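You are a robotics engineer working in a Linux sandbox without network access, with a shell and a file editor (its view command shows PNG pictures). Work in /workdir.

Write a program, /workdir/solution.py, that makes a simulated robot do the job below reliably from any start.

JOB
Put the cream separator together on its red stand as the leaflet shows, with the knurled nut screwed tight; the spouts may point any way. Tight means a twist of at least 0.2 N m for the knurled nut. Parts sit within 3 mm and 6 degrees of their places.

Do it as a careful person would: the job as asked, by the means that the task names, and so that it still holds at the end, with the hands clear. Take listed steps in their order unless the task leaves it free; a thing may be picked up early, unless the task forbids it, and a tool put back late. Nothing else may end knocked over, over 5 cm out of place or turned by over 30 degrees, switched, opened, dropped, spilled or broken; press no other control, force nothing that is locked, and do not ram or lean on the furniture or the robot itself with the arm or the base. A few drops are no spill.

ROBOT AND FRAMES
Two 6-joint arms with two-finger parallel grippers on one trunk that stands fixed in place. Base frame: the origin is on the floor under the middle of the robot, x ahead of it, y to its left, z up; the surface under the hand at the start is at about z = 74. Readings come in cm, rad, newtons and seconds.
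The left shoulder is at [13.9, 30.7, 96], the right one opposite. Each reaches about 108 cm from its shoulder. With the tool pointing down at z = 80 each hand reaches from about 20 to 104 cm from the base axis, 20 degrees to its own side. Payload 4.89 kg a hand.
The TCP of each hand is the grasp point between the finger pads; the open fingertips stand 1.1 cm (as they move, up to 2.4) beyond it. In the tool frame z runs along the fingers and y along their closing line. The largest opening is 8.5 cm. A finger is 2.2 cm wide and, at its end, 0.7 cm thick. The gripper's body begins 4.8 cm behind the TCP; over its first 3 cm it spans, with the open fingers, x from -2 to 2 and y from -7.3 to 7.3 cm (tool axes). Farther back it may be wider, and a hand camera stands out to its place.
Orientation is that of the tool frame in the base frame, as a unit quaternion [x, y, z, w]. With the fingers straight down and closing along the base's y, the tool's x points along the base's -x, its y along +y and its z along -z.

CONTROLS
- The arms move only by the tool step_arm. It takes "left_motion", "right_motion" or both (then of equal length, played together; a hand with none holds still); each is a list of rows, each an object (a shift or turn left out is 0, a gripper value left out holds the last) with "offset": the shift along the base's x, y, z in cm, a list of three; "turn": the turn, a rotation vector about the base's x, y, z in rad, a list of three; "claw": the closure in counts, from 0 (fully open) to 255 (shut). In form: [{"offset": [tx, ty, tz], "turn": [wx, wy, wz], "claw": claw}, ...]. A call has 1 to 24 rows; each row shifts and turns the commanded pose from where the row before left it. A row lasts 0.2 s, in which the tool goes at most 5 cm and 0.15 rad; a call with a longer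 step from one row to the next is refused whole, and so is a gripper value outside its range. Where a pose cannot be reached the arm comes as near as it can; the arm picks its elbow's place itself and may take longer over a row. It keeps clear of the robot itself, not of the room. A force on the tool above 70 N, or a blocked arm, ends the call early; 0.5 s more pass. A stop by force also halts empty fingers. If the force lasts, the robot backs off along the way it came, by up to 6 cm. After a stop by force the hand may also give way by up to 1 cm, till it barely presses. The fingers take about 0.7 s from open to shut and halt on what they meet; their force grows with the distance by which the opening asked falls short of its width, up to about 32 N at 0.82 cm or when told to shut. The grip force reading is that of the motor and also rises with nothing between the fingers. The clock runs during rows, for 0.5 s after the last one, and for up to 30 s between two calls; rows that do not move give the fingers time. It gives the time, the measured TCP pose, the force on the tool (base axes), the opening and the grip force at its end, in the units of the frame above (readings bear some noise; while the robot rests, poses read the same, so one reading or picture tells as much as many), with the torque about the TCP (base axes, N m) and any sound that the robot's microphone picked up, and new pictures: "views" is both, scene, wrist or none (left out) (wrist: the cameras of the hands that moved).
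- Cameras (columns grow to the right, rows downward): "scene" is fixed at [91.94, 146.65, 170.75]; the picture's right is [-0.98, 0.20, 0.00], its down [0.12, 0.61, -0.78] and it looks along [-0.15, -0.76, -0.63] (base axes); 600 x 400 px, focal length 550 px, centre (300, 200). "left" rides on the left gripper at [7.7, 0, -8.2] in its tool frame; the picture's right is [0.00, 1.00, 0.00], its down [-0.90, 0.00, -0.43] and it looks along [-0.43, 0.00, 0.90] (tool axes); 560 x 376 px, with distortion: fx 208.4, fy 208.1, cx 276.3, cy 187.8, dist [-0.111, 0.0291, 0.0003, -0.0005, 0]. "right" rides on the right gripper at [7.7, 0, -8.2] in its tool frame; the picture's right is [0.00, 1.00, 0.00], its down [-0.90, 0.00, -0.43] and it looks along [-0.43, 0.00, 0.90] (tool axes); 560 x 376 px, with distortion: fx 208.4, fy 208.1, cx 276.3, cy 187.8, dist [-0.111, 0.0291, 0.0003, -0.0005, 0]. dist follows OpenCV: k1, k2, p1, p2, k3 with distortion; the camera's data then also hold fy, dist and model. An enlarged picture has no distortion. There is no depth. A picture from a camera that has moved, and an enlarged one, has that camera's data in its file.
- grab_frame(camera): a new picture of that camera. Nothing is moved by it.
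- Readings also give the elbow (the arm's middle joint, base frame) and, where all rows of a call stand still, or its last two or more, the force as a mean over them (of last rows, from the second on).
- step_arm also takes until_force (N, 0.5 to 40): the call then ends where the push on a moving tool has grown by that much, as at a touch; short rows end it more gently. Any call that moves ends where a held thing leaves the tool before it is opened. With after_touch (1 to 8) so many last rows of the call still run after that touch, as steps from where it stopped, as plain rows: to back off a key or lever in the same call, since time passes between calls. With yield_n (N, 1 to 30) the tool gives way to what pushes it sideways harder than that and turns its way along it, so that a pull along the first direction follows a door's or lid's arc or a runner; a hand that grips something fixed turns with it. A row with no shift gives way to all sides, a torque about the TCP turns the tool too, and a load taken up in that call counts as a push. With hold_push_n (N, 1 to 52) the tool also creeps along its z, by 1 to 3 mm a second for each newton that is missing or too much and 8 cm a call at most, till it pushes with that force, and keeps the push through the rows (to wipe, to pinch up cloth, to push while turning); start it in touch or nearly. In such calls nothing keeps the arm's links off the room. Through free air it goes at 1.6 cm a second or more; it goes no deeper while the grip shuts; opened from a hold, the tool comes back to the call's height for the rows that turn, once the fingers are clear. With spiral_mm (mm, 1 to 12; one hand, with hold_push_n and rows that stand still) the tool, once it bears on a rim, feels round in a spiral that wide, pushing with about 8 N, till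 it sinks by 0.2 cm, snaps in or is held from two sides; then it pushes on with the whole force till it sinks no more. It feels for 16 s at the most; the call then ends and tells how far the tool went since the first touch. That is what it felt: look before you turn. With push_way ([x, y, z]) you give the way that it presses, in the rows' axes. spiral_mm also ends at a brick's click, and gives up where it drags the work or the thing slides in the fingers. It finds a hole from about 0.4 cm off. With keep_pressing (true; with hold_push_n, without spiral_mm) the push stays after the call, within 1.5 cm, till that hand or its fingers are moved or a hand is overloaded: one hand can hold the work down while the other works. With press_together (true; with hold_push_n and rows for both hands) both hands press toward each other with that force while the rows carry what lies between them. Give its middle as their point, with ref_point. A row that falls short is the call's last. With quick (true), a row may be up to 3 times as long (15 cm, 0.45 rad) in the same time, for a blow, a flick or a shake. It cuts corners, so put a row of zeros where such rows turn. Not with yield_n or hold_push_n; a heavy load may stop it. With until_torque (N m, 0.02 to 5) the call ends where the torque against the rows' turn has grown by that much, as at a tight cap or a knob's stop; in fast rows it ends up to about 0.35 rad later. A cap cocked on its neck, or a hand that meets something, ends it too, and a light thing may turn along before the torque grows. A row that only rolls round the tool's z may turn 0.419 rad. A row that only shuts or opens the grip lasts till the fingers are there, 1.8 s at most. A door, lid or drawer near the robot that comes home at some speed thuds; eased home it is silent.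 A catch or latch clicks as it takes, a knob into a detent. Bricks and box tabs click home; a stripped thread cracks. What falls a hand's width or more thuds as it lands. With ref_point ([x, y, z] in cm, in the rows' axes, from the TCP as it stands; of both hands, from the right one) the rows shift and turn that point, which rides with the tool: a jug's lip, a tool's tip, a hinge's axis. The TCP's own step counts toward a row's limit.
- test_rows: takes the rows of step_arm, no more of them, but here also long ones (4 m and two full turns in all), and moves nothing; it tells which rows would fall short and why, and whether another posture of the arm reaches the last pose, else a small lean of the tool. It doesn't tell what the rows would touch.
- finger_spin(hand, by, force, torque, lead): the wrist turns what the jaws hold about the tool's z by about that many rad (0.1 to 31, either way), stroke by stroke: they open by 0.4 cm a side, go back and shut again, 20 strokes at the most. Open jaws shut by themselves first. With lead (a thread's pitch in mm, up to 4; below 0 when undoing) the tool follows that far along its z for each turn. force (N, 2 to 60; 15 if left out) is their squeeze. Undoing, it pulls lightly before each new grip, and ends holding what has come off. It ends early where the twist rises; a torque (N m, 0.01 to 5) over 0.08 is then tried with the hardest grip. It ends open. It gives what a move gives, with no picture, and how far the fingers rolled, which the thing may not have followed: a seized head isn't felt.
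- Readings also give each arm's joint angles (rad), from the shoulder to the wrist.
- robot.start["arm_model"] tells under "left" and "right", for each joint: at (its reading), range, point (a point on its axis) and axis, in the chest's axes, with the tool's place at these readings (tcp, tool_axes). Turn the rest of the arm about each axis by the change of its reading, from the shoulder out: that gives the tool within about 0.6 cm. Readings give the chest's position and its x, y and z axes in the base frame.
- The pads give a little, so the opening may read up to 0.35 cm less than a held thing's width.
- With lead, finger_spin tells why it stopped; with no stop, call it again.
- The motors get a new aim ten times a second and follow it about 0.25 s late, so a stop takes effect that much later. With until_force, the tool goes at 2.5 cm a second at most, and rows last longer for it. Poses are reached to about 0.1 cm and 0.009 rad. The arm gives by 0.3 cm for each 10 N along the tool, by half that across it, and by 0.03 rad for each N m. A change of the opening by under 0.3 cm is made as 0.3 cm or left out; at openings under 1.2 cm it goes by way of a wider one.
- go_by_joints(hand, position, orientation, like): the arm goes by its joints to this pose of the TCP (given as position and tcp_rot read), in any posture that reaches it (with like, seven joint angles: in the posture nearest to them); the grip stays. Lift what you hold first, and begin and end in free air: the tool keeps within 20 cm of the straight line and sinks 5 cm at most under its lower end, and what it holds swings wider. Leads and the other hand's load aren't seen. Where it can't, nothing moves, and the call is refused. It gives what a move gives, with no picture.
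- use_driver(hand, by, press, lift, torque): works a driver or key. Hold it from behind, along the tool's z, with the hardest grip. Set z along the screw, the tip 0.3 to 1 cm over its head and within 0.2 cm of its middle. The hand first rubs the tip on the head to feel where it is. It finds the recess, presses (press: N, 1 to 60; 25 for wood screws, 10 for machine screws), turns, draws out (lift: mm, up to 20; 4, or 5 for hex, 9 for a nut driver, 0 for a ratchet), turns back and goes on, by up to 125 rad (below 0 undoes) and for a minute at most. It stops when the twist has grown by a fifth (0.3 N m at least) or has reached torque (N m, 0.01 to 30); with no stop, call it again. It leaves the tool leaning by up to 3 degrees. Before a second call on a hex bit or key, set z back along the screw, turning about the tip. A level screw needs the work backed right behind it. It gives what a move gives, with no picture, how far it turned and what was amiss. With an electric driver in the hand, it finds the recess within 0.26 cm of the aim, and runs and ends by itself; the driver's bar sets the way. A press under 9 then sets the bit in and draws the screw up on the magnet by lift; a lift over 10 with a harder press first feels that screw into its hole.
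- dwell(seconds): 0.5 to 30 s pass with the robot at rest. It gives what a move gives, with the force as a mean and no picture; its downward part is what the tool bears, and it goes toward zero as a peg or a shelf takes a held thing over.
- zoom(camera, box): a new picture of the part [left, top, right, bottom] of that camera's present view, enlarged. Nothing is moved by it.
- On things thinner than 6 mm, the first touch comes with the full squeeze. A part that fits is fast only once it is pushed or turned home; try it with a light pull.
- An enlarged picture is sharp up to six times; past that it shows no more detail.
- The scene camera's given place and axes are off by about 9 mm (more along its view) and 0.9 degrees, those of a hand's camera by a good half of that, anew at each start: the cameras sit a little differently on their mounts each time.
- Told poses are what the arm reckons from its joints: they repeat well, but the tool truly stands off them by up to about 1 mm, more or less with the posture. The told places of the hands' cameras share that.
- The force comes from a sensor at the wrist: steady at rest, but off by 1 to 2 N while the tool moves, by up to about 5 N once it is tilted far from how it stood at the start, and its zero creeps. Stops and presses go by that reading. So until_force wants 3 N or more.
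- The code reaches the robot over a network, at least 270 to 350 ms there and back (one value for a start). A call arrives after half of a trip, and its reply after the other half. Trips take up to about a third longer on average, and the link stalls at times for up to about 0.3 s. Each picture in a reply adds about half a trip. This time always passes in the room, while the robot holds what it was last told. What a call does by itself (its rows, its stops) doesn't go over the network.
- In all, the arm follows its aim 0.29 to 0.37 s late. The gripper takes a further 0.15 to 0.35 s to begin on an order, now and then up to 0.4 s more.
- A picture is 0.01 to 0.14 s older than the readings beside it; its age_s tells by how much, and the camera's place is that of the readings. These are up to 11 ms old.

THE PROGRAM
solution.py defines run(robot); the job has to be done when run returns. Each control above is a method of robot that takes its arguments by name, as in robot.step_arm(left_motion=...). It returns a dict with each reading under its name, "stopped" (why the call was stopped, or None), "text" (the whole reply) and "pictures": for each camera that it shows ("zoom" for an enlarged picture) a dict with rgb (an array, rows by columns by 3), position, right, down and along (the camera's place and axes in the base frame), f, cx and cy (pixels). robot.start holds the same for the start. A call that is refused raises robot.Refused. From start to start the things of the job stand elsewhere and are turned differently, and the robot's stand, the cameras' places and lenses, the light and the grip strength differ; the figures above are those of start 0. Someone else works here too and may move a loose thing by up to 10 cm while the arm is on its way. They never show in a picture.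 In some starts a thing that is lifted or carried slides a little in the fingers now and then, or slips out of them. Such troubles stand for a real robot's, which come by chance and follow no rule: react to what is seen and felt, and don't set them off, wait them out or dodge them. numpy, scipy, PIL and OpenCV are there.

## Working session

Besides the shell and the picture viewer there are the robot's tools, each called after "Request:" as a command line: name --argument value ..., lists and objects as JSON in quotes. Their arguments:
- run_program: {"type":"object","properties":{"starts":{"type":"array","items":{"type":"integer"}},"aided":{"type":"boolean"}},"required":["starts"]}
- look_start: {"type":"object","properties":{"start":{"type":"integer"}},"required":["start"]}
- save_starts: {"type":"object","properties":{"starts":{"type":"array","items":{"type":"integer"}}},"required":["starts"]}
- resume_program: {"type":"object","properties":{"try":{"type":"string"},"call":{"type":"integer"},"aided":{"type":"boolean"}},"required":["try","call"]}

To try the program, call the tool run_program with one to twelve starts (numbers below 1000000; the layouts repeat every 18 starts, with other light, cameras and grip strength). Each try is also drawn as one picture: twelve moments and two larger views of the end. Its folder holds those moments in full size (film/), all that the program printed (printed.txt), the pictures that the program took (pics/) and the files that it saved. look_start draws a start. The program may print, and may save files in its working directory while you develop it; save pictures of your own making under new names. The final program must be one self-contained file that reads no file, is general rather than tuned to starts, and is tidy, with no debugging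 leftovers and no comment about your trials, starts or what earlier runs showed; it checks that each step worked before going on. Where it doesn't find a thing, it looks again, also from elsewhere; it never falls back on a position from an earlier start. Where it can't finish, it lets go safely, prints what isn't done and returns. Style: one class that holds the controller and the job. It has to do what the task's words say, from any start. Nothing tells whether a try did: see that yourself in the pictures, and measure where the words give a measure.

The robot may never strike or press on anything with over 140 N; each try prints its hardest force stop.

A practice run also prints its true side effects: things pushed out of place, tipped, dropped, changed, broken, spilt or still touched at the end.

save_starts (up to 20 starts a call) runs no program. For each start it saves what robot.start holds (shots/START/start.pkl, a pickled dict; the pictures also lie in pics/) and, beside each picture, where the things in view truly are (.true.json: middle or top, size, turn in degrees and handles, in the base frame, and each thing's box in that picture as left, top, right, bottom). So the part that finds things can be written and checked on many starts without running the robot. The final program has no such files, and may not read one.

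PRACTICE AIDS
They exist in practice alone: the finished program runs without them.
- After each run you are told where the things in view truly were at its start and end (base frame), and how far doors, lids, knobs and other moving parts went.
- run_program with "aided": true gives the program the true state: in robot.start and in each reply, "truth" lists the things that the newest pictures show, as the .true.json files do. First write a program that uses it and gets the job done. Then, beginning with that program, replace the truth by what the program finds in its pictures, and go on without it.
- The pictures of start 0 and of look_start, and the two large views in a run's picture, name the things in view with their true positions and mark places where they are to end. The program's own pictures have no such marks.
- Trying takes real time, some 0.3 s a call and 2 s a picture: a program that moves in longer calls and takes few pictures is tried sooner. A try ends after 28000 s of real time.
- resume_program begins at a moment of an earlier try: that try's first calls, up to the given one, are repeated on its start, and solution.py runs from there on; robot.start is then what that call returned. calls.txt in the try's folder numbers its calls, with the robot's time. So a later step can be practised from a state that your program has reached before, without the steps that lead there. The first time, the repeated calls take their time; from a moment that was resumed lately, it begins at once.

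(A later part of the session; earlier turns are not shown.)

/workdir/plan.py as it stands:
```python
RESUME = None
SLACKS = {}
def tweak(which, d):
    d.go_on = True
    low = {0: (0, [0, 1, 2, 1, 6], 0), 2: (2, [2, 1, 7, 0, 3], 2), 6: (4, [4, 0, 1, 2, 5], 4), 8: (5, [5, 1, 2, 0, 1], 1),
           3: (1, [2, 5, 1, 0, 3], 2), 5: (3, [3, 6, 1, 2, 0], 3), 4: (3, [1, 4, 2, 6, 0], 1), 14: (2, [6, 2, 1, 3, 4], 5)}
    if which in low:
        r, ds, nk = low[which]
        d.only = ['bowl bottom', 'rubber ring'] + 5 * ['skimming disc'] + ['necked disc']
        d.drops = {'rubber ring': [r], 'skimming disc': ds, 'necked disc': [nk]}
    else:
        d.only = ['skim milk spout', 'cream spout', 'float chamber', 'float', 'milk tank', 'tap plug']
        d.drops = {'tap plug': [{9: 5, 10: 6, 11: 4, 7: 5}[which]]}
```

```bash
cd /workdir && cat dev.py; cat ed.py; cat vt.py; cat dl.py; cat mock.py | head -150
```

```text
# ===== development wrapper (not part of the final program) =====
import pickle, time, traceback, os
np.set_printoptions(precision=2, suppress=True, linewidth=200)
exec(open('/workdir/plan.py').read())
LOG = open('log.txt', 'w')
class Counted:
    def __init__(s, robot): s.r = robot; s.start = robot.start; s.Refused = robot.Refused; s.n = 0; s.truth = None
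    def __getattr__(s, name):
        def call(**k):
            s.n += 1; r = getattr(s.r, name)(**k)
            if r.get('truth'): s.truth = r['truth']
            return r
        return call
class Dev(Assembler):
    quiet = False; bestq = 0; drops = {}; fallen = []; go_on = False
    def say(s, *a): print(f"{s.robot.n:3d} {s.state['time_s']:5.0f}", *a, file=LOG, flush=True)
    def true(s, kind, p):
        kind = {'plug foot': 'tap plug', 'tube': 'milk tank'}.get(kind, kind); T = [t for t in s.robot.truth or [] if t['name'] == kind]
        if not T: return ''
        t = min(T, key=lambda t: np.hypot(t['centre'][0] - p[0], t['centre'][1] - p[1]) + abs(t['foot_top_z'][0] - p[2]))
        a = np.radians(t['yaw']); c = np.array(t['centre'][:2]) - ((t['size'][0] - 11.15) / 2 * np.array([np.cos(a), np.sin(a)]) if 'spout' in kind else 0)
        return f"TRUE {c} {t['foot_top_z']} tilt {t['tilt']} yaw {t['yaw']}"
    def view_of(s, picture, camera):
        v = super().view_of(picture, camera); v.n = s.robot.n; return v
    def fit(s, kind, pose, views, spread, axes=None, others=(), tries=2500):
        P, q = super().fit(kind, pose, views, spread, axes, others, tries)
        if s.quiet: s.bestq = max(s.bestq, q)
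        elif tries > 100:
            d = P[:3, 3] - pose[:3, 3]
            s.say('   fit', kind, f'q{q:.2f}', P[:3, 3], 'd', d, 'tilt', np.degrees(swing(P[:3, 2])[:2]).round(1), s.true(kind, P[:3, 3]))
            s.fits.append(dict(n=s.robot.n, kind=kind, pose=pose, P=P, q=q, spread=spread, axes=axes, others=others, cal=s.mount_error, tool=s.tool(), gap=s.gap(),
                               views=[{k: v for k, v in vars(w).items() if k != 'fields'} for w in views]))
            v = views[0]; im = v.rgb[:, :, ::-1].copy()
            for u in s.project(v, carry(P, s.contour(kind, P, v, others)[0])): cv2.circle(im, (int(round(u[0])), int(round(u[1]))), 1, (0, 255, 0), -1)
            cv2.imwrite(f"f{s.robot.n:03d}_{kind.replace(' ', '')[:9]}.png", im)
        return P, q
    def play(s, rows, hand=None, **o):
        h = hand or s.hand; r = super().play(rows, hand, **o)
        if r or o or (rows and 'claw' in rows[0] and len(rows) == 1):
            s.say('   play', h[0], len(rows), *[f'{k[6:]}={v}' for k, v in o.items()], s.tool(h)[:3, 3], 'F', *s.state[h + '_wrist_force'], 'T', *s.state[h + '_torque'], 'gap', s.gap(h), '| STOP ' + r[11:55] if r else '')
        for line in s.state.get('text', '').split('\n') if rows else []:
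            if 'sound' in line.lower() or 'heard' in line.lower() or 'short' in line.lower(): s.say('   text', line[:200])
        return r
    def recognise(s, views, fallen=False):
        n = len(s.waiting); super().recognise(views, fallen)
        s.say('recognise', '|'.join(f'{t.kind[:8]} {t.pose[0,3]:.1f},{t.pose[1,3]:.1f}' for t in s.waiting[n:]), 'MISSING', s.missing())
        s.seen.append([{k: v for k, v in vars(w).items() if k != 'fields'} for w in views])
    def calibrate(s, views):
        r = super().calibrate(views); s.say('calibrate', r, s.stack[0].pose[:3, 3], s.mount_error * [1, 1, 1, 57, 57, 57]); return r
    def with_heading(s, kind, pose, views):
        P = super().with_heading(kind, pose, views)
        if 'pipe' in PARTS[kind] or 'ring' in kind: s.say('   heading', kind, round(np.degrees(np.arctan2(P[1, 0], P[0, 0]))), s.true(kind, P[:3, 3])[-9:])
        return P
    def shows_rubber(s, view, pose):
        s.say('   redness', s.colours(view, carry(pose, circle(3.57, .3, np.arange(12) * np.pi / 6)), s.bodies()[1:2])[:, 0], 'steel', s.colours(view, carry(pose, circle(2.6, .6, np.arange(6) * np.pi / 3)), s.bodies()[1:2])[:, 0])
        return super().shows_rubber(view, pose)
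    def find_leaflet(s, views):
        r = super().find_leaflet(views); s.say('leaflet', round(r, 2), s.leaflet[:2, 3], np.degrees(np.arctan2(*s.leaflet[1::-1, 0])).round(1)); return r
    def plan_grip(s, thing):
        g = super().plan_grip(thing); s.say('  grip', thing.kind, s.poses_of((thing.pose @ g)[None], s.hand)[0]); return g
    def lower(s, d, f, slow=1.3):
        r = super().lower(d, f, slow)
        if s.held: s.say('  lowered', r, 'foot over table %.2f' % ((s.tool() @ s.held.grip)[2, 3] - s.table), 'seat %.2f' % (s.held.goal[2, 3] - s.table))
        return r
    def hover(s, h): super().hover(h); s.say('  hover', h, (s.tool() @ s.held.grip - s.held.goal)[:3, 3], s.tool()[:3, 3])
    def drag(s, sp, p): s.say('  DRAG', sp.pose[:3, 3], s.poses_of(p[None], s.hand)[0], s.pipe_pinch(sp, sp.pose)[1]); super().drag(sp, p); s.say('  dragged', sp.pose[:3, 3])
    def swing_pipe(s, sp): s.say('  SWING'); s.save('swing'); super().swing_pipe(sp); s.say('  swung', sp.pose[:3, 3], round(np.degrees(np.arctan2(*sp.pose[1::-1, 0]))))
    def plan_sweep(s, sp, pts):
        w = super().plan_sweep(sp, pts); s.say('  sweep', None if w is None else (s.room_without(sp, w, 1.8), w[0, :3, 2], w[-1, :3, 2])); return w
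    def inspect(s, thing, lifted=0.):
        r = super().inspect(thing, lifted); s.say('  inspect', thing.kind, r, 'miss', thing.pose[:3, 3] - s.seat_of(thing.kind)[:3, 3]); return r
    def save(s, name):
        pickle.dump({k: v for k, v in vars(s).items() if k not in ('robot', 'state', 'sections', 'fits', 'seen') and not callable(v)}, open(f'state{s.robot.n + s.base:03d}_{name}.pkl', 'wb'))
    def fit_fallen(s, kind, around, reach, views):
        s.save('fallen'); s.fallen.append((s.robot.n, kind, around, [{k: v for k, v in vars(w).items() if k not in ('fields', 'mask')} for w in views], s.robot.truth))
        s.quiet = True; P, q = super().fit_fallen(kind, around, reach, views); s.quiet = False
        s.say('FALLEN', kind, around[:2], reach, carry(P, UP[None] * extent(kind)[1] / 2)[0], 'low %.2f tilt %.0f q %.2f like %.2f' % (lowest(kind, P), np.degrees(np.arccos(P[2, 2])), q, s.likeness(kind, P, q, views)), s.true(kind, P[:3, 3]))
        return P, q
    def travel(s, goal, hand=None, gap=None):
        if s.held and s.drops.get(s.held.kind) and not hasattr(s.held, 'safe'):
            k = s.held.kind; row = None if k in s.dropped else s.drops[k].pop(0); s.dropped.add(k)
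            if row is not None:
                rows = s.rows_along(s.route(goal, s.hand, s.gap()), .7)[:row + 4]; rows[min(row, len(rows) - 1)]['claw'] = s.counts(PARTS[k]['grip'][3] + .9)
                s.play(rows); s.play(s.rows_by(2 * UP, 1)); s.play([{'claw': 255}]); s.say('DROP', k, row, s.tool()[:3, 3]); s.check_hold()
            s.held.safe = True
        return super().travel(goal, hand, gap)
    def add(s, kind):
        if s.skip: s.skip -= 1; return
        global SLACK
        if s.only is not None:
            if kind not in s.only: return
            s.only.remove(kind)
        s.dropped = set(); s.say('ADD', kind); s.save(kind.replace(' ', '')); SLACK = SLACKS.get(kind, .22)
        try: super().add(kind)
        except LookupError as e:
            if not s.go_on: raise
            s.say('GIVEUP', e); s.lost_at.clear(); s.empty_places.clear(); s.held = None; s.gone.append(kind); s.waiting = [t for t in s.waiting if t.kind != kind or s.at_rest(kind, t.pose)]
    def tighten(s):
        if s.stack[-1].kind != 'knurled nut' or s.no_tighten: return
        s.say('TIGHTEN'); s.save('tighten'); super().tighten()
    def missing(s):
        kinds = list(FULL)
        for k in [t.kind for t in s.stack[1:] + s.waiting] + s.gone:
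            if k in kinds: kinds.remove(k)
        return kinds
    def survey(s):
        if not RESUME: return super().survey()
        vars(s).update({k: v for k, v in pickle.load(open(RESUME, 'rb')).items() if k not in ('skip', 'no_tighten', 'base', 'only')})
        s.skip = len(s.stack) - 1; s.base = int(os.path.basename(RESUME)[5:8]); s.no_tighten = 'tighten' not in RESUME and 'knurled nut' in [t.kind for t in s.stack]
FULL = list(ORDER)
_print = print
def run(robot):
    global print
    which = None
    for n in map(int, os.listdir('/workdir/shots')):
        if np.allclose(pickle.load(open(f'/workdir/shots/{n}/start.pkl', 'rb'))['pictures']['scene']['position'], robot.start['pictures'].get('scene', {}).get('position', 0), atol=.02): which = n
    d = Dev(Counted(robot)); d.fits = []; d.seen = []; d.skip = 0; d.base = 0; d.no_tighten = False; d.only = None; d.gone = []
    tweak(which, d)
    def both(*a, **k):
        _print(*a, **k)
        if 'file' not in k: d.say('PRINT', *a)
    print = both
    try: d.run()
    except Exception: d.say(traceback.format_exc())
    d.save('end'); d.say('END')
    pickle.dump(d.fallen, open('fallen.pkl', 'wb')); pickle.dump(d.fits, open('fits.pkl', 'wb')); pickle.dump(d.seen, open('seen.pkl', 'wb'))
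    _print(' ' * 1500)
def sub(p,*pairs):
    s=open(p).read()
    for a,b in zip(pairs[::2],pairs[1::2]):
        assert s.count(a)==1,(p,a,s.count(a))
        s=s.replace(a,b)
    open(p,'w').write(s)
def block(p,start,end,new):
    s=open(p).read(); i=s.index(start); j=s.index(end,i) if end else len(s); open(p,'w').write(s[:i]+new+s[j:])
import sys,pickle,json,time,importlib,numpy as np,cv2
from types import SimpleNamespace as NS
src=''.join(open('/workdir/src/'+f).read() for f in sorted(__import__('os').listdir('/workdir/src')) if f.endswith('.py'))
open('/workdir/sep.py','w').write(src)
import sep; from sep import *
def load(run): return {e['name']:e for e in pickle.load(open(f'/workdir/runs/{run}/log.pkl','rb'))}
def make(s):
    st=pickle.load(open(f'/workdir/shots/{s%18}/start.pkl','rb')); A=Assembler(NS(start=st))
    if s%18 in(3,4,7): A.hand,A.helper='right','left'
    return A
def truth(s):
    T={}
    for c in('left','right','scene'):
        for t in json.load(open(f'/workdir/shots/{s%18}/pics/000_{c}.true.json'))['things']:
            p=np.array([*t['centre'][:2],t['foot_top_z'][0]]); a=np.radians(t['yaw'])
            if 'spout' in t['name']: p[:2]-=(t['size'][0]-11.15)/2*np.array([np.cos(a),np.sin(a)])
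            T[t['name'],tuple(t['centre'])]=(t['name'],p,a)
    return list(T.values())
def V(A,e): A.state=e['st']; return A.view_of(e['pic'],e['hand'])
def overlay(A,v,bodies,sc=1.5):
    im=cv2.resize(v.rgb[:,:,::-1].copy(),None,fx=sc,fy=sc,interpolation=cv2.INTER_CUBIC)
    for i,(k,P) in enumerate(bodies):
        pts,_=A.contour(k,P,v,bodies[:i]+bodies[i+1:])
        for u in A.project(v,carry(P,pts)): cv2.circle(im,tuple(np.round((u+.5)*sc-.5).astype(int).tolist()),1,(0,255,0),-1)
    return im
def sheet(ims,cols,name='/workdir/tmp/a.png'):
    h=max(i.shape[0] for i in ims); w=max(i.shape[1] for i in ims); out=np.zeros((h*-(-len(ims)//cols),w*cols,3),np.uint8)
    for n,i in enumerate(ims): out[n//cols*h:n//cols*h+i.shape[0],n%cols*w:n%cols*w+i.shape[1]]=i
    cv2.imwrite(name,out)
np.set_printoptions(precision=2,suppress=True,linewidth=170)
import sys,re
run=sys.argv[1]
for n in sys.argv[2:]:
    L=open(f'runs/{run}_start{n}/log.txt').read().split('\n'); print('==',n); blocks=[]; 
    for l in L:
        if ' ADD ' in l: blocks.append([])
        if blocks: blocks[-1].append(l)
    for b in blocks:
        P=[l for l in b if 'PRINT Try' in l]
        if not P: continue
        gave=any('GIVEUP' in l for l in b); i=b.index(P[0])
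        t=[l for l in b[i:] if 'TRUE' in l and ('fit' in l or 'FALLEN' in l)]
        f=[l for l in b[i:] if 'FALLEN' in l]
        print('GAVEUP' if gave else 'ok    ',b[0][:4],b[0].split('ADD ')[1][:9],len(P),'|',t[0][t[0].index('TRUE')+5:] if t else '', '|', re.sub(r'.*\] low','low',f[0].split('TRUE')[0]) if f else '')
"""kinematic stand-in for planner debugging: vision answers from truth"""
from vt import *
class Refused(Exception): pass
class Mock:
    Refused=Refused
    def __init__(s,n):
        s.start=pickle.load(open(f'shots/{n}/start.pkl','rb')); s.st={k:v for k,v in s.start.items()}; s.t=0; s.A=None; s.calls=0; s.minroom=[]
    def step_arm(s,until_force=None,until_torque=None,hold_push_n=None,spiral_mm=None,push_way=None,**k):
        (h,rows),=k.items(); h=h.split('_')[0]; A=s.A; assert 0<len(rows)<=24; s.st=dict(s.st); s.st['stopped']=None; s.t+=.9; s.calls+=1
        T=frame(s.st[h+'_position'],Rotation.from_quat(s.st[h+'_tcp_rot']).as_matrix())
        for r in rows:
            o,w=np.array(r.get('offset',[0,0,0])),np.array(r.get('turn',[0,0,0.]))
            assert norm(o)<=5 and (norm(w)<=.15 or (norm(o)==0 and norm(w)<.419)),r
            T=frame(T[:3,3]+o,spin(w)@T[:3,:3]); s.t+=max(.2,norm(o)/2.5 if until_force else 0)
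            if A.arm(T[None],h,0)[2][0]<-1: print('   UNREACH',h,T[:3,3],A.arm(T[None],h,0)[2])
            if 'claw' in r:
                s.st[h+'_finger_gap']=max(8.5*(1-r['claw']/255),s.width if len(rows)==1 or A.held else 0); s.t+=1 if len(r)==1 else 0
            if until_force in (5,12) and A.held and (T@A.held.grip)[2,3]<A.held.goal[2,3]+(.85 if 'nut' in A.held.kind else 0): s.st['stopped']='force'; break
            if until_torque:
                s.rolled+=norm(w)
                if s.rolled>33: s.st['stopped']='torque'; break
        s.st[h+'_position']=T[:3,3]; s.st[h+'_tcp_rot']=Rotation.from_matrix(T[:3,:3]).as_quat(); return s.st
    def zoom(s,camera,box): s.t+=.6; return {'pictures':{'zoom':s.start['pictures'][camera]}}
    def grab_frame(s,camera): s.t+=.6; return s.start
class M(Assembler):
    def spot_stand(s,v): return np.array([72.55,-26.1,74] if s.B else [69.65,32.95,74]),2
    def find_leaflet(s,v): s.leaflet=frame([74+s.j*.5,-41.5+s.j*.6,74])@turned(3.125) if s.B else frame([82+s.j*.7,23.3+s.j*.7,74])@turned(-2.356)
    def calibrate(s,v): return True
    def recognise(s,v,fallen=False):
        s.waiting=[NS(kind=k,pose=frame(p)@turned(a-(1.57 if 'ring' in k else 0))) for k,p,a in s.T]
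    def fit(s,kind,pose,*a,**k): return pose,.9
    def tint_match(s,*a): return 1
    def shows_rubber(s,*a): return True
    def twist_home(s,*a): return True
    def drag(s,sp,p): s.robot.width=1.4; a=sp.pose[:3,3].copy(); r=s.pipe_pinch(sp,sp.pose)[1]; super().drag(sp,p); s.note.append(f"DRAG r{r:.1f} t{p[:3,2].round(2)} {a[:2].round(1)}->{sp.pose[:2,3].round(1)} wall{s.ways_to_take(sp)[2].max():.1f}")
    def swing_pipe(s,sp): super().swing_pipe(sp); s.note.append(f"SWING ->{np.degrees(np.arctan2(*sp.pose[1::-1,0])):.0f}")
    def plan_sweep(s,sp,pts):
        w=super().plan_sweep(sp,pts)
        if w is not None: s.note.append(f'sweep r{s.room_without(sp,w,1.8).round(1)} t{w[:,:2,2].round(2).tolist()} yaw{s.poses_of(w,s.hand)[:,3].round(1)}')
        return w
    def with_heading(s,k,p,v): return p
    def take(s,t): s.robot.width=PARTS[t.kind]['grip'][3]; super().take(t); q=s.poses_of(s.tool()[None],s.hand)[0]; s.note.append(f"{t.kind[:8]} y{q[3]:.1f} t{-q[5]:.1f} r{s.clearance(frame(-3*UP)@s.tool()[None],s.hand,2,near=s.waiting[:0]+[t])[0]:.1f}")
    def hold_hood(s,t):
        s.robot.width=7.2; super().hold_hood(t); s.robot.width=2.95; s.robot.rolled=0; q=s.poses_of(s.tool(s.helper)[None],s.helper)[0]; s.note.append(f"HOLD y{q[3]:.2f} t{-q[5]:.1f} r{s.clearance(s.tool(s.helper)[None],s.helper,8,near=s.stack)[0]:.1f}")
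    def roll_rows(s,a,st):
        if a>0 and not s.note[-1].startswith('str'): s.note.append(f'stroke {a:.1f}')
        return super().roll_rows(a,st)
if __name__=='__main__':
  for n in map(int,sys.argv[1:]):
    r=Mock(n); A=M(r); r.A=A; A.B=n in(3,4,7); A.T=truth(n); A.note=[]; A.j=(n%3-1)*2; t0=time.time(); r.width=0
    if len(A.T)!=16: print(n,'truth has',len(A.T),'missing',set(ORDER)-{t[0] for t in A.T})
    A.run(); print(n,f't={r.t:.0f} calls={r.calls} cpu={time.time()-t0:.0f}','|'.join(A.note))
```

```bash
cd /workdir; cut -c1-220 runs/022_start10/log.txt | head -70
```

```text
  7     9 leaflet 1.03 [55.94 18.94] 137.2
 18    27    fit stand q0.89 [69.66 31.94 73.32] d [ 0.91  0.19 -0.68] tilt [-0.  0.] 
 18    27    fit stand q0.90 [70.4  32.56 73.1 ] d [ 1.65  0.81 -0.9 ] tilt [-0. -0.] 
 18    27    fit stand q0.68 [68.8  32.13 73.69] d [ 0.05  0.38 -0.31] tilt [-0. -0.] 
 18    27    fit stand q0.88 [68.75 32.93 73.05] d [-0.    1.18 -0.95] tilt [0. 0.] 
 18    27 calibrate True [69.6  32.89 73.99] [ 0.63  0.44 -0.81  0.01  0.64 -0.18]
 24    36 leaflet 1.7 [82.72 26.78] -130.5
 24    36    heading cream spout 52  yaw 50.0
 24    36    heading rubber ring 129 aw -141.0
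 24    36    heading skim milk spout -146 aw -123.0
 24    36 recognise cream sp 83.2,41.7|skimming 43.6,11.3|float ch 74.1,53.1|skimming 37.1,16.8|rubber r 61.1,8.2|bowl hoo 60.2,22.2|float 63.9,43.6|bowl bot 53.9,32.6|skimming 42.8,23.3|skimming 49.1,17.7|skimming 31.6,
 27    56 recognise milk tan 97.5,61.0 MISSING []
 27    56 ADD skim milk spout
 30    61    fit skim milk spout q0.82 [112.29  49.66  73.98] d [-0.08 -0.03 -0.01] tilt [-0.  0.] TRUE [112.32  49.7 ] [74.0, 81.1] tilt 0 yaw -123.0
 30    61    heading skim milk spout -122 aw -123.0
 30    61   grip skim milk spout [108.98  53.84  82.21  -2.65   0.     0.8 ]
 33    71    fit skim milk spout q0.07 [112.96  48.75  73.98] d [ 0.67 -0.91  0.  ] tilt [-0.  0.] TRUE [117.78  42.72] [74.0, 81.1] tilt 0 yaw -122.0
 33    71    fit skim milk spout q0.09 [111.38  49.72  74.02] d [-0.91  0.06  0.04] tilt [ 7.4 14.4] TRUE [117.78  42.72] [74.0, 81.1] tilt 0 yaw -122.0
 33    71 PRINT Trying again: the skim milk spout is not where it was
 37    80    heading skim milk spout -122 aw -122.0
 37    80 recognise skim mil 117.9,42.6 MISSING []
 40    84    fit skim milk spout q0.83 [117.86  42.63  73.98] d [-0.    0.02 -0.01] tilt [-0.  0.] TRUE [117.78  42.72] [74.0, 81.1] tilt 0 yaw -122.0
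 40    84    heading skim milk spout 78 aw -122.0
 40    84   SWING
 40    84   grip tap plug [53.18 -1.47 84.91  0.    0.    0.  ]
 42    92    fit tap plug q0.87 [53.24 -1.52 74.76] d [ 0.06 -0.05 -0.02] tilt [-0.  0.] TRUE [53.2 -1.5] [74.8, 84.3] tilt 0 yaw -171.0
 44    97    play l 4 force=8 [53.17 -1.51 84.9 ] F 0.0 0.0 0.4 T 0.01 0.0 0.01 gap 4.01 
 45    99    play l 1 [53.27 -1.49 84.88] F -0.2 0.4 0.3 T -0.01 -0.04 0.01 gap 1.77 
 46   101   sweep None
 47   106    play l 1 [53.2  -1.52 89.56] F 0.1 0.3 -0.5 T -0.02 0.02 -0.02 gap 2.68 
 49   109    play l 1 [53.19 -1.53 91.44] F 0.0 0.7 -0.3 T -0.09 -0.01 -0.02 gap 0.0 
 49   109 DROP tap plug 6 [53.19 -1.53 91.44]
 49   109 PRINT Trying again: the tap plug slipped from the fingers
 52   113    fit skim milk spout q0.83 [117.87  42.6   73.97] d [ 0.02 -0.04 -0.01] tilt [-0.  0.] TRUE [117.78  42.72] [74.0, 81.1] tilt 0 yaw -122.0
 52   113    heading skim milk spout 78 aw -122.0
 52   113   SWING
 52   113   grip tap plug [53.24 -1.52 84.89  0.    0.   -0.  ]
 54   121    fit tap plug q0.56 [53.31 -1.24 74.77] d [0.07 0.28 0.01] tilt [-0.  0.] TRUE [53.3 -1.4] [74.8, 84.4] tilt 3 yaw -171.0
 54   121    fit tap plug q0.81 [53.16 -1.62 74.67] d [-0.08 -0.1  -0.09] tilt [-2.5  1.3] TRUE [53.3 -1.4] [74.8, 84.4] tilt 3 yaw -171.0
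 54   121    fit tap plug q0.55 [53.3  -1.25 74.79] d [0.14 0.38 0.  ] tilt [-0.  0.] TRUE [53.3 -1.4] [74.8, 84.4] tilt 3 yaw -171.0
 56   127    play l 4 force=8 [53.35 -1.24 84.96] F 0.2 0.2 0.1 T -0.02 0.04 -0.01 gap 4.01 
 57   128    play l 1 [53.35 -1.24 84.96] F 0.1 0.2 0.2 T -0.02 0.02 0.0 gap 1.81 
 58   130   sweep None
 60   135    fit tap plug q0.75 [53.09 -1.34 79.28] d [-0.19 -0.13 -0.04] tilt [-1.   1.4] TRUE [53.2 -1.3] [79.3, 88.9] tilt 1 yaw -171.0
 63   142    play l 13 force=5 [53.24 -1.26 84.96] F 0.3 0.2 1.1 T -0.04 0.0 0.01 gap 1.77 | STOP row 13 (left hand): the force on the tool ch
 63   142   lowered True foot over table 0.76 seat 0.80
 64   145 GIVEUP the skim milk spout is out of reach
 64   145 ADD cream spout
 64   145 Traceback (most recent call last):
  File "solution.py", line 1661, in run
    try: d.run()
         ~~~~~^^
  File "solution.py", line 1526, in run
    self.add(kind)
    ~~~~~~~~^^^^^^
  File "solution.py", line 1632, in add
    try: super().add(kind)
         ~~~~~~~~~~~^^^^^^
  File "solution.py", line 1379, in add
    thing.goal = self.seat_of(kind)
                 ~~~~~~~~~~~~^^^^^^
  File "solution.py", line 899, in seat_of
    guide = next(thing for thing in self.stack if thing.kind == PARTS[kind]['onto'])
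StopIteration

 64   145 END
```

```bash
cd /workdir && cut -c1-220 runs/022_start9/log.txt | sed -n 1,110p; ls runs/022_start9 runs/022_start10 | head -150
```

```text
  7     9 leaflet 1.95 [78.26 25.76] -131.7
 18    29    fit stand q0.91 [69.32 33.26 74.15] d [0.07 0.01 0.15] tilt [0. 0.] 
 18    29    fit stand q0.92 [69.29 32.88 74.22] d [ 0.04 -0.37  0.22] tilt [-0.  0.] 
 18    29    fit stand q0.92 [69.46 33.21 74.2 ] d [ 0.21 -0.04  0.2 ] tilt [ 0. -0.] 
 18    29    fit stand q0.90 [69.87 33.13 74.25] d [ 0.62 -0.12  0.25] tilt [ 0. -0.] 
 18    29 calibrate True [69.6  32.96 74.  ] [-0.19  0.12  0.26  0.18 -0.21 -0.46]
 24    36 leaflet 1.98 [78.99 25.28] -133.2
 24    36    heading cream spout 48  yaw 46.0
 24    36    heading rubber ring 141 aw -132.0
 24    36    heading skim milk spout -100 aw -104.0
 24    36 recognise cream sp 83.2,44.8|float ch 72.0,54.1|necked d 38.6,5.0|rubber r 56.0,5.6|bowl bot 53.5,35.5|skimming 48.1,19.0|skimming 31.6,9.8|knurled  52.6,-15.0|skim mil 110.6,44.7|float 62.7,42.3|skimming 36.5,
 24    36 ADD skim milk spout
 27    56    fit skim milk spout q0.85 [110.94  44.61  73.99] d [ 0.35 -0.11 -0.02] tilt [-0.  0.] TRUE [110.92  44.59] [74.0, 81.1] tilt 0 yaw -104.0
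 27    56    heading skim milk spout -102 aw -104.0
 27    56   grip skim milk spout [107.27  48.49  82.22  -2.57   0.     0.8 ]
 30    66    fit skim milk spout q0.96 [110.95  44.71  73.99] d [0.01 0.1  0.01] tilt [-0.  0.] TRUE [110.92  44.59] [74.0, 81.1] tilt 0 yaw -104.0
 32    70    play l 4 force=8 [107.28  48.61  82.2 ] F -2.0 1.8 -1.7 T -0.13 -0.33 -0.23 gap 1.89 
 33    72    play l 1 [107.27  48.61  82.23] F -2.3 2.4 -1.3 T -0.04 -0.28 -0.28 gap 0.68 
 36    80    fit skim milk spout q0.89 [69.95 32.13 87.64] d [ 0.42 -0.74  0.94] tilt [-8.6 -3.2] TRUE [69.72 32.59] [86.3, 96.8] tilt 10 yaw -104.0
 38    87    play l 13 force=5 [65.97 36.47 90.51] F -2.1 2.2 -3.0 T -0.05 -0.28 -0.32 gap 0.68 
 38    87   lowered False foot over table 8.39 seat 8.12
 40    89    fit skim milk spout q0.93 [69.59 33.03 82.07] d [-0.01  0.08 -0.05] tilt [-0.1  0.5] TRUE [69.67 32.9 ] [82.1, 89.2] tilt 0 yaw -103.0
 40    89   inspect skim milk spout True miss [-0.01  0.08 -0.05]
 40    89 ADD cream spout
 44    96    fit cream spout q0.89 [83.21 44.84 73.99] d [-0.01  0.01 -0.01] tilt [ 0. -0.] TRUE [83.38 44.82] [74.0, 77.3] tilt 0 yaw 46.0
 44    96    heading cream spout 48  yaw 46.0
 44    96   grip cream spout [82.94 50.13 78.17  0.05  0.   -0.  ]
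 46   100    fit cream spout q0.90 [83.39 44.88 73.94] d [ 0.18  0.04 -0.05] tilt [ 0. -0.] TRUE [83.38 44.82] [74.0, 77.3] tilt 0 yaw 46.0
 48   104    play l 4 force=8 [83.11 50.23 78.19] F -0.4 0.1 -0.1 T -0.02 -0.05 0.03 gap 2.19 
 49   106    play l 1 [83.12 50.24 78.2 ] F -0.3 0.3 0.0 T 0.02 0.02 0.0 gap 0.77 
 51   110    play l 14 [79.64 47.22 99.8 ] F -0.2 0.6 -0.1 T -0.08 -0.02 0.02 gap 0.0 | STOP row 8 (left hand): the held thing left the t
 51   110 PRINT Trying again: the cream spout slipped from the fingers
 54   112    heading cream spout 0  yaw -4.0
 54   112 recognise cream sp 83.6,48.1 MISSING []
 57   115    fit cream spout q0.89 [83.56 48.02 74.  ] d [-0.01 -0.03 -0.01] tilt [ 0. -0.] TRUE [83.73 48.07] [74.0, 77.3] tilt 0 yaw -4.0
 57   115    heading cream spout 0  yaw -4.0
 57   115   grip cream spout [86.21 43.43 78.17  0.52 -0.   -0.  ]
 59   118    fit cream spout q0.90 [83.71 48.1  73.95] d [ 0.15  0.07 -0.05] tilt [ 0. -0.] TRUE [83.73 48.07] [74.0, 77.3] tilt 0 yaw -4.0
 61   123    play l 4 force=8 [86.36 43.49 78.13] F -0.5 0.7 0.6 T -0.11 -0.07 0.04 gap 2.19 
 62   125    play l 1 [86.36 43.49 78.13] F -0.6 0.8 0.5 T -0.17 -0.08 0.02 gap 0.59 
 66   134    fit cream spout q0.83 [69.58 33.17 91.82] d [-0.04  0.1   0.21] tilt [2.2 1.1] TRUE [69.63 32.97] [91.5, 95.4] tilt 2 yaw -4.0
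 68   140    play l 12 force=5 [72.2  28.44 92.74] F 0.3 0.6 -0.4 T -0.11 0.05 0.01 gap 0.59 
 68   140   lowered False foot over table 14.53 seat 14.50
 70   142    fit cream spout q0.86 [70.02 32.47 88.55] d [ 0.4  -0.53  0.05] tilt [2.5 1.5] TRUE [70.03 32.27] [87.9, 92.4] tilt 4 yaw -4.0
 72   145    fit cream spout q0.91 [69.97 32.37 88.64] d [ 0.35 -0.62  0.13] tilt [0.9 0.4] TRUE [70.03 32.27] [87.9, 92.4] tilt 4 yaw -4.0
 72   145   inspect cream spout False miss [ 0.35 -0.62  0.13]
 75   147    fit cream spout q0.89 [69.89 32.28 88.63] d [-0.08 -0.09 -0.01] tilt [0.9 0.4] TRUE [70.03 32.27] [87.9, 92.4] tilt 4 yaw -4.0
 75   147    fit cream spout q0.84 [69.88 32.43 88.57] d [-0.09  0.06 -0.07] tilt [5.3 0.7] TRUE [70.03 32.27] [87.9, 92.4] tilt 4 yaw -4.0
 75   147    heading cream spout 0  yaw -4.0
 75   147    heading cream spout 0  yaw -4.0
 75   147   grip cream spout [69.91 37.52 92.89  0.    0.02  0.01]
 77   151    fit cream spout q0.75 [70.09 32.36 88.6 ] d [ 0.2   0.08 -0.02] tilt [0.9 0.4] TRUE [70.03 32.27] [87.9, 92.4] tilt 4 yaw -4.0
 77   151    fit cream spout q0.90 [70.07 32.39 88.52] d [ 0.18  0.11 -0.11] tilt [2.9 2. ] TRUE [70.03 32.27] [87.9, 92.4] tilt 4 yaw -4.0
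 77   151    heading cream spout 108  yaw -4.0
 80   153    fit cream spout q0.86 [69.85 32.37 88.51] d [-0.21 -0.03 -0.  ] tilt [2.9 2. ] TRUE [70.03 32.27] [87.9, 92.4] tilt 4 yaw -4.0
 80   153    fit cream spout q0.86 [69.92 32.47 88.5 ] d [-0.15  0.08 -0.02] tilt [ 5.7 -0.1] TRUE [70.03 32.27] [87.9, 92.4] tilt 4 yaw -4.0
 80   153    heading cream spout 0  yaw -4.0
 80   153    heading cream spout 0  yaw -4.0
 80   153   grip cream spout [70.97 37.36 92.92 -0.18  0.04  0.04]
 82   157    fit cream spout q0.91 [70.05 32.38 88.52] d [0.19 0.01 0.  ] tilt [2.9 2. ] TRUE [70.03 32.27] [87.9, 92.4] tilt 4 yaw -4.0
 82   157    fit cream spout q0.91 [70.04 32.37 88.52] d [0.18 0.01 0.01] tilt [2.9 2.4] TRUE [70.03 32.27] [87.9, 92.4] tilt 4 yaw -4.0
 82   157    heading cream spout 102  yaw -4.0
 85   159    fit cream spout q0.87 [69.83 32.33 88.51] d [-0.21 -0.05 -0.01] tilt [2.9 2. ] TRUE [70.03 32.27] [87.9, 92.4] tilt 4 yaw -4.0
 85   159    fit cream spout q0.87 [69.92 32.45 88.44] d [-0.13  0.07 -0.08] tilt [ 6.  -0.4] TRUE [70.03 32.27] [87.9, 92.4] tilt 4 yaw -4.0
 85   159    heading cream spout 0  yaw -4.0
 85   159    heading cream spout 0  yaw -4.0
 85   159   grip cream spout [70.95 37.32 92.91 -0.18  0.04  0.04]
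 87   163    fit cream spout q0.91 [70.04 32.4  88.51] d [ 0.2   0.07 -0.  ] tilt [2.9 2. ] TRUE [70.03 32.27] [87.9, 92.4] tilt 4 yaw -4.0
 87   163    fit cream spout q0.91 [70.04 32.4  88.51] d [ 0.2   0.07 -0.  ] tilt [3. 2.] TRUE [70.03 32.27] [87.9, 92.4] tilt 4 yaw -4.0
 87   163    heading cream spout 102  yaw -4.0
 87   163 PRINT Trying again: the cream spout is not clearly seen
 90   165 recognise  MISSING ['cream spout']
 93   168 recognise  MISSING ['cream spout']
 96   172 recognise  MISSING ['cream spout']
 99   177 recognise  MISSING ['cream spout']
102   181 recognise  MISSING ['cream spout']
105   185 recognise  MISSING ['cream spout']
108   190 recognise  MISSING ['cream spout']
111   194 recognise  MISSING ['cream spout']
120   205 FALLEN cream spout [70.04 32.4 ] 11 [75.88 25.21 79.63] low 73.99 tilt 86 q 0.18 like 0.12 TRUE [70.03 32.27] [87.9, 92.4] tilt 4 yaw -4.0
129   219 FALLEN cream spout [70.04 32.4 ] 11 [75.91 25.2  79.42] low 73.82 tilt 88 q 0.19 like 0.13 TRUE [70.03 32.27] [87.9, 92.4] tilt 4 yaw -4.0
129   219 PRINT Trying again: the cream spout is nowhere to be seen
132   226 recognise  MISSING ['cream spout']
135   230 recognise  MISSING ['cream spout']
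138   233 recognise  MISSING ['cream spout']
141   237 recognise  MISSING ['cream spout']
144   241 recognise  MISSING ['cream spout']
147   245 recognise  MISSING ['cream spout']
150   249 recognise  MISSING ['cream spout']
153   253 recognise  MISSING ['cream spout']
162   264 FALLEN cream spout [70.04 32.4 ] 11 [75.9  25.18 79.36] low 73.76 tilt 88 q 0.20 like 0.13 TRUE [70.03 32.27] [87.9, 92.4] tilt 4 yaw -4.0
162   264 GIVEUP the cream spout is nowhere to be seen
162   264 ADD float chamber
162   264 Traceback (most recent call last):
  File "solution.py", line 1661, in run
    try: d.run()
         ~~~~~^^
  File "solution.py", line 1526, in run
    self.add(kind)
    ~~~~~~~~^^^^^^
  File "solution.py", line 1632, in add
    try: super().add(kind)
         ~~~~~~~~~~~^^^^^^
  File "solution.py", line 1379, in add
    thing.goal = self.seat_of(kind)
                 ~~~~~~~~~~~~^^^^^^
  File "solution.py", line 899, in seat_of
    guide = next(thing for thing in self.stack if thing.kind == PARTS[kind]['onto'])
StopIteration

runs/022_start10:
calls.txt
f018_stand.png
f030_skimmilks.png
f033_skimmilks.png
f040_skimmilks.png
f042_tapplug.png
f052_skimmilks.png
f054_tapplug.png
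f060_tapplug.png
fallen.pkl
film
film.png
fits.pkl
log.txt
pics
printed.txt
seen.pkl
solution.py
state027_skimmilkspout.pkl
state040_swing.pkl
state052_swing.pkl
state064_creamspout.pkl
state064_end.pkl

runs/022_start9:
calls.txt
f018_stand.png
f027_skimmilks.png
f030_skimmilks.png
f036_skimmilks.png
f040_skimmilks.png
f044_creamspou.png
f046_creamspou.png
f057_creamspou.png
f059_creamspou.png
f066_creamspou.png
f070_creamspou.png
f072_creamspou.png
f075_creamspou.png
f077_creamspou.png
f080_creamspou.png
f082_creamspou.png
f085_creamspou.png
f087_creamspou.png
fallen.pkl
film
film.png
fits.pkl
log.txt
pics
printed.txt
seen.pkl
solution.py
state024_skimmilkspout.pkl
state040_creamspout.pkl
state120_fallen.pkl
state129_fallen.pkl
state162_end.pkl
state162_fallen.pkl
state162_floatchamber.pkl
```

```bash
cd /workdir && ls runs/022_start10/pics | sed -n 1,60p | tr '\n' ' '; sed -n 1,40p t11.py; cat montage.py
```

```text
000_left.json 000_left.png 000_right.json 000_right.png 000_scene.json 000_scene.png 004_left.json 004_left.png 005_zoom.json 005_zoom.png 007_left.json 007_left.png 008_zoom.json 008_zoom.png 011_left.json 011_left.png 012_zoom.json 012_zoom.png 014_zoom.json 014_zoom.png 017_zoom.json 017_zoom.png 019_zoom.json 019_zoom.png 022_zoom.json 022_zoom.png 025_left.json 025_left.png 026_zoom.json 026_zoom.png 028_left.json 028_left.png 029_zoom.json 029_zoom.png 033_left.json 033_left.png 034_zoom.json 034_zoom.png 036_left.json 036_left.png 037_zoom.json 037_zoom.png 042_zoom.json 042_zoom.png 046_left.json 046_left.png 047_zoom.json 047_zoom.png 050_left.json 050_left.png 051_zoom.json 051_zoom.png 054_zoom.json 054_zoom.png 066_left.json 066_left.png 067_zoom.json 067_zoom.png 070_zoom.json 070_zoom.png from vt import *
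import os,warnings; warnings.simplefilter("ignore")
np.set_printoptions(precision=2,suppress=True,linewidth=200)
def restore(n,run,state):
    A=make(n); vars(A).update({k:v for k,v in pickle.load(open(f'runs/{run}_start{n}/{state}','rb')).items()}); return A
def views_of(lst): return [NS(**{'mask':1,**v},fields={}) for v in lst]
if __name__=='__main__':
  import glob
  for n in (0,1,5,8):
    A=restore(n,'010',os.path.basename(sorted(glob.glob(f'runs/010_start{n}/state*'))[0])); S=pickle.load(open(f'runs/010_start{n}/seen.pkl','rb')); V_=views_of(S[0])
    print('start',n,len(V_))
    for kind,p,a in truth(n):
        foot=np.array(p,float)
        near=sorted((v for v in V_ if A.in_sight(v,foot[None]+UP*extent(kind)[1])[0]),key=lambda v:norm(A.eye(v)[:2,3]-foot[:2])/v.focal[0])[:3]
        pose,q=A.fit(kind,frame(foot),near,(.3,.3,0,0,0,0),tries=60)
        r,h,t=TINTS[kind]; ang=np.arange(24)*np.pi/12; around=np.r_[pose[:2,3],74]+circle(extent(kind)[0]+2,0,ang)
        f=[np.nanmedian(A.colours(v,carry(pose,circle(r,h,ang)),[(kind,pose)]),0)-np.nanmedian(A.colours(v,around,[(kind,pose)]),0) for v in near]
        print(f'  {kind:16s} q{q:.2f} tint {A.tint_match(kind,pose,near):.2f}',np.nanmean(f,0),t,len(near))
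import sys, cv2, numpy as np
def montage(files,out,cols=2,scale=1.0,label=True):
    ims=[]
    for f in files:
        im=cv2.imread(f) if isinstance(f,str) else f
        if scale!=1: im=cv2.resize(im,None,fx=scale,fy=scale,interpolation=cv2.INTER_AREA if scale<1 else cv2.INTER_CUBIC)
        if label and isinstance(f,str): cv2.putText(im,f.split('/')[-1][:-4],(3,14),0,0.45,(0,255,255),1)
        ims.append(im)
    H=max(i.shape[0] for i in ims);W=max(i.shape[1] for i in ims)
    R=-(-len(ims)//cols)
    M=np.zeros((R*H,cols*W,3),np.uint8)
    for k,i in enumerate(ims): M[k//cols*H:k//cols*H+i.shape[0],k%cols*W:k%cols*W+i.shape[1]]=i
    cv2.imwrite(out,M)
if __name__=='__main__':
    montage(sys.argv[4:],sys.argv[1],int(sys.argv[2]),float(sys.argv[3]))
```

```bash
cd /workdir && P=runs/022_start10/pics; python3 montage.py tmp/a.png 2 1 $P/046_left.png $P/047_zoom.png $P/050_left.png $P/051_zoom.png
```

```text
(no output)
```

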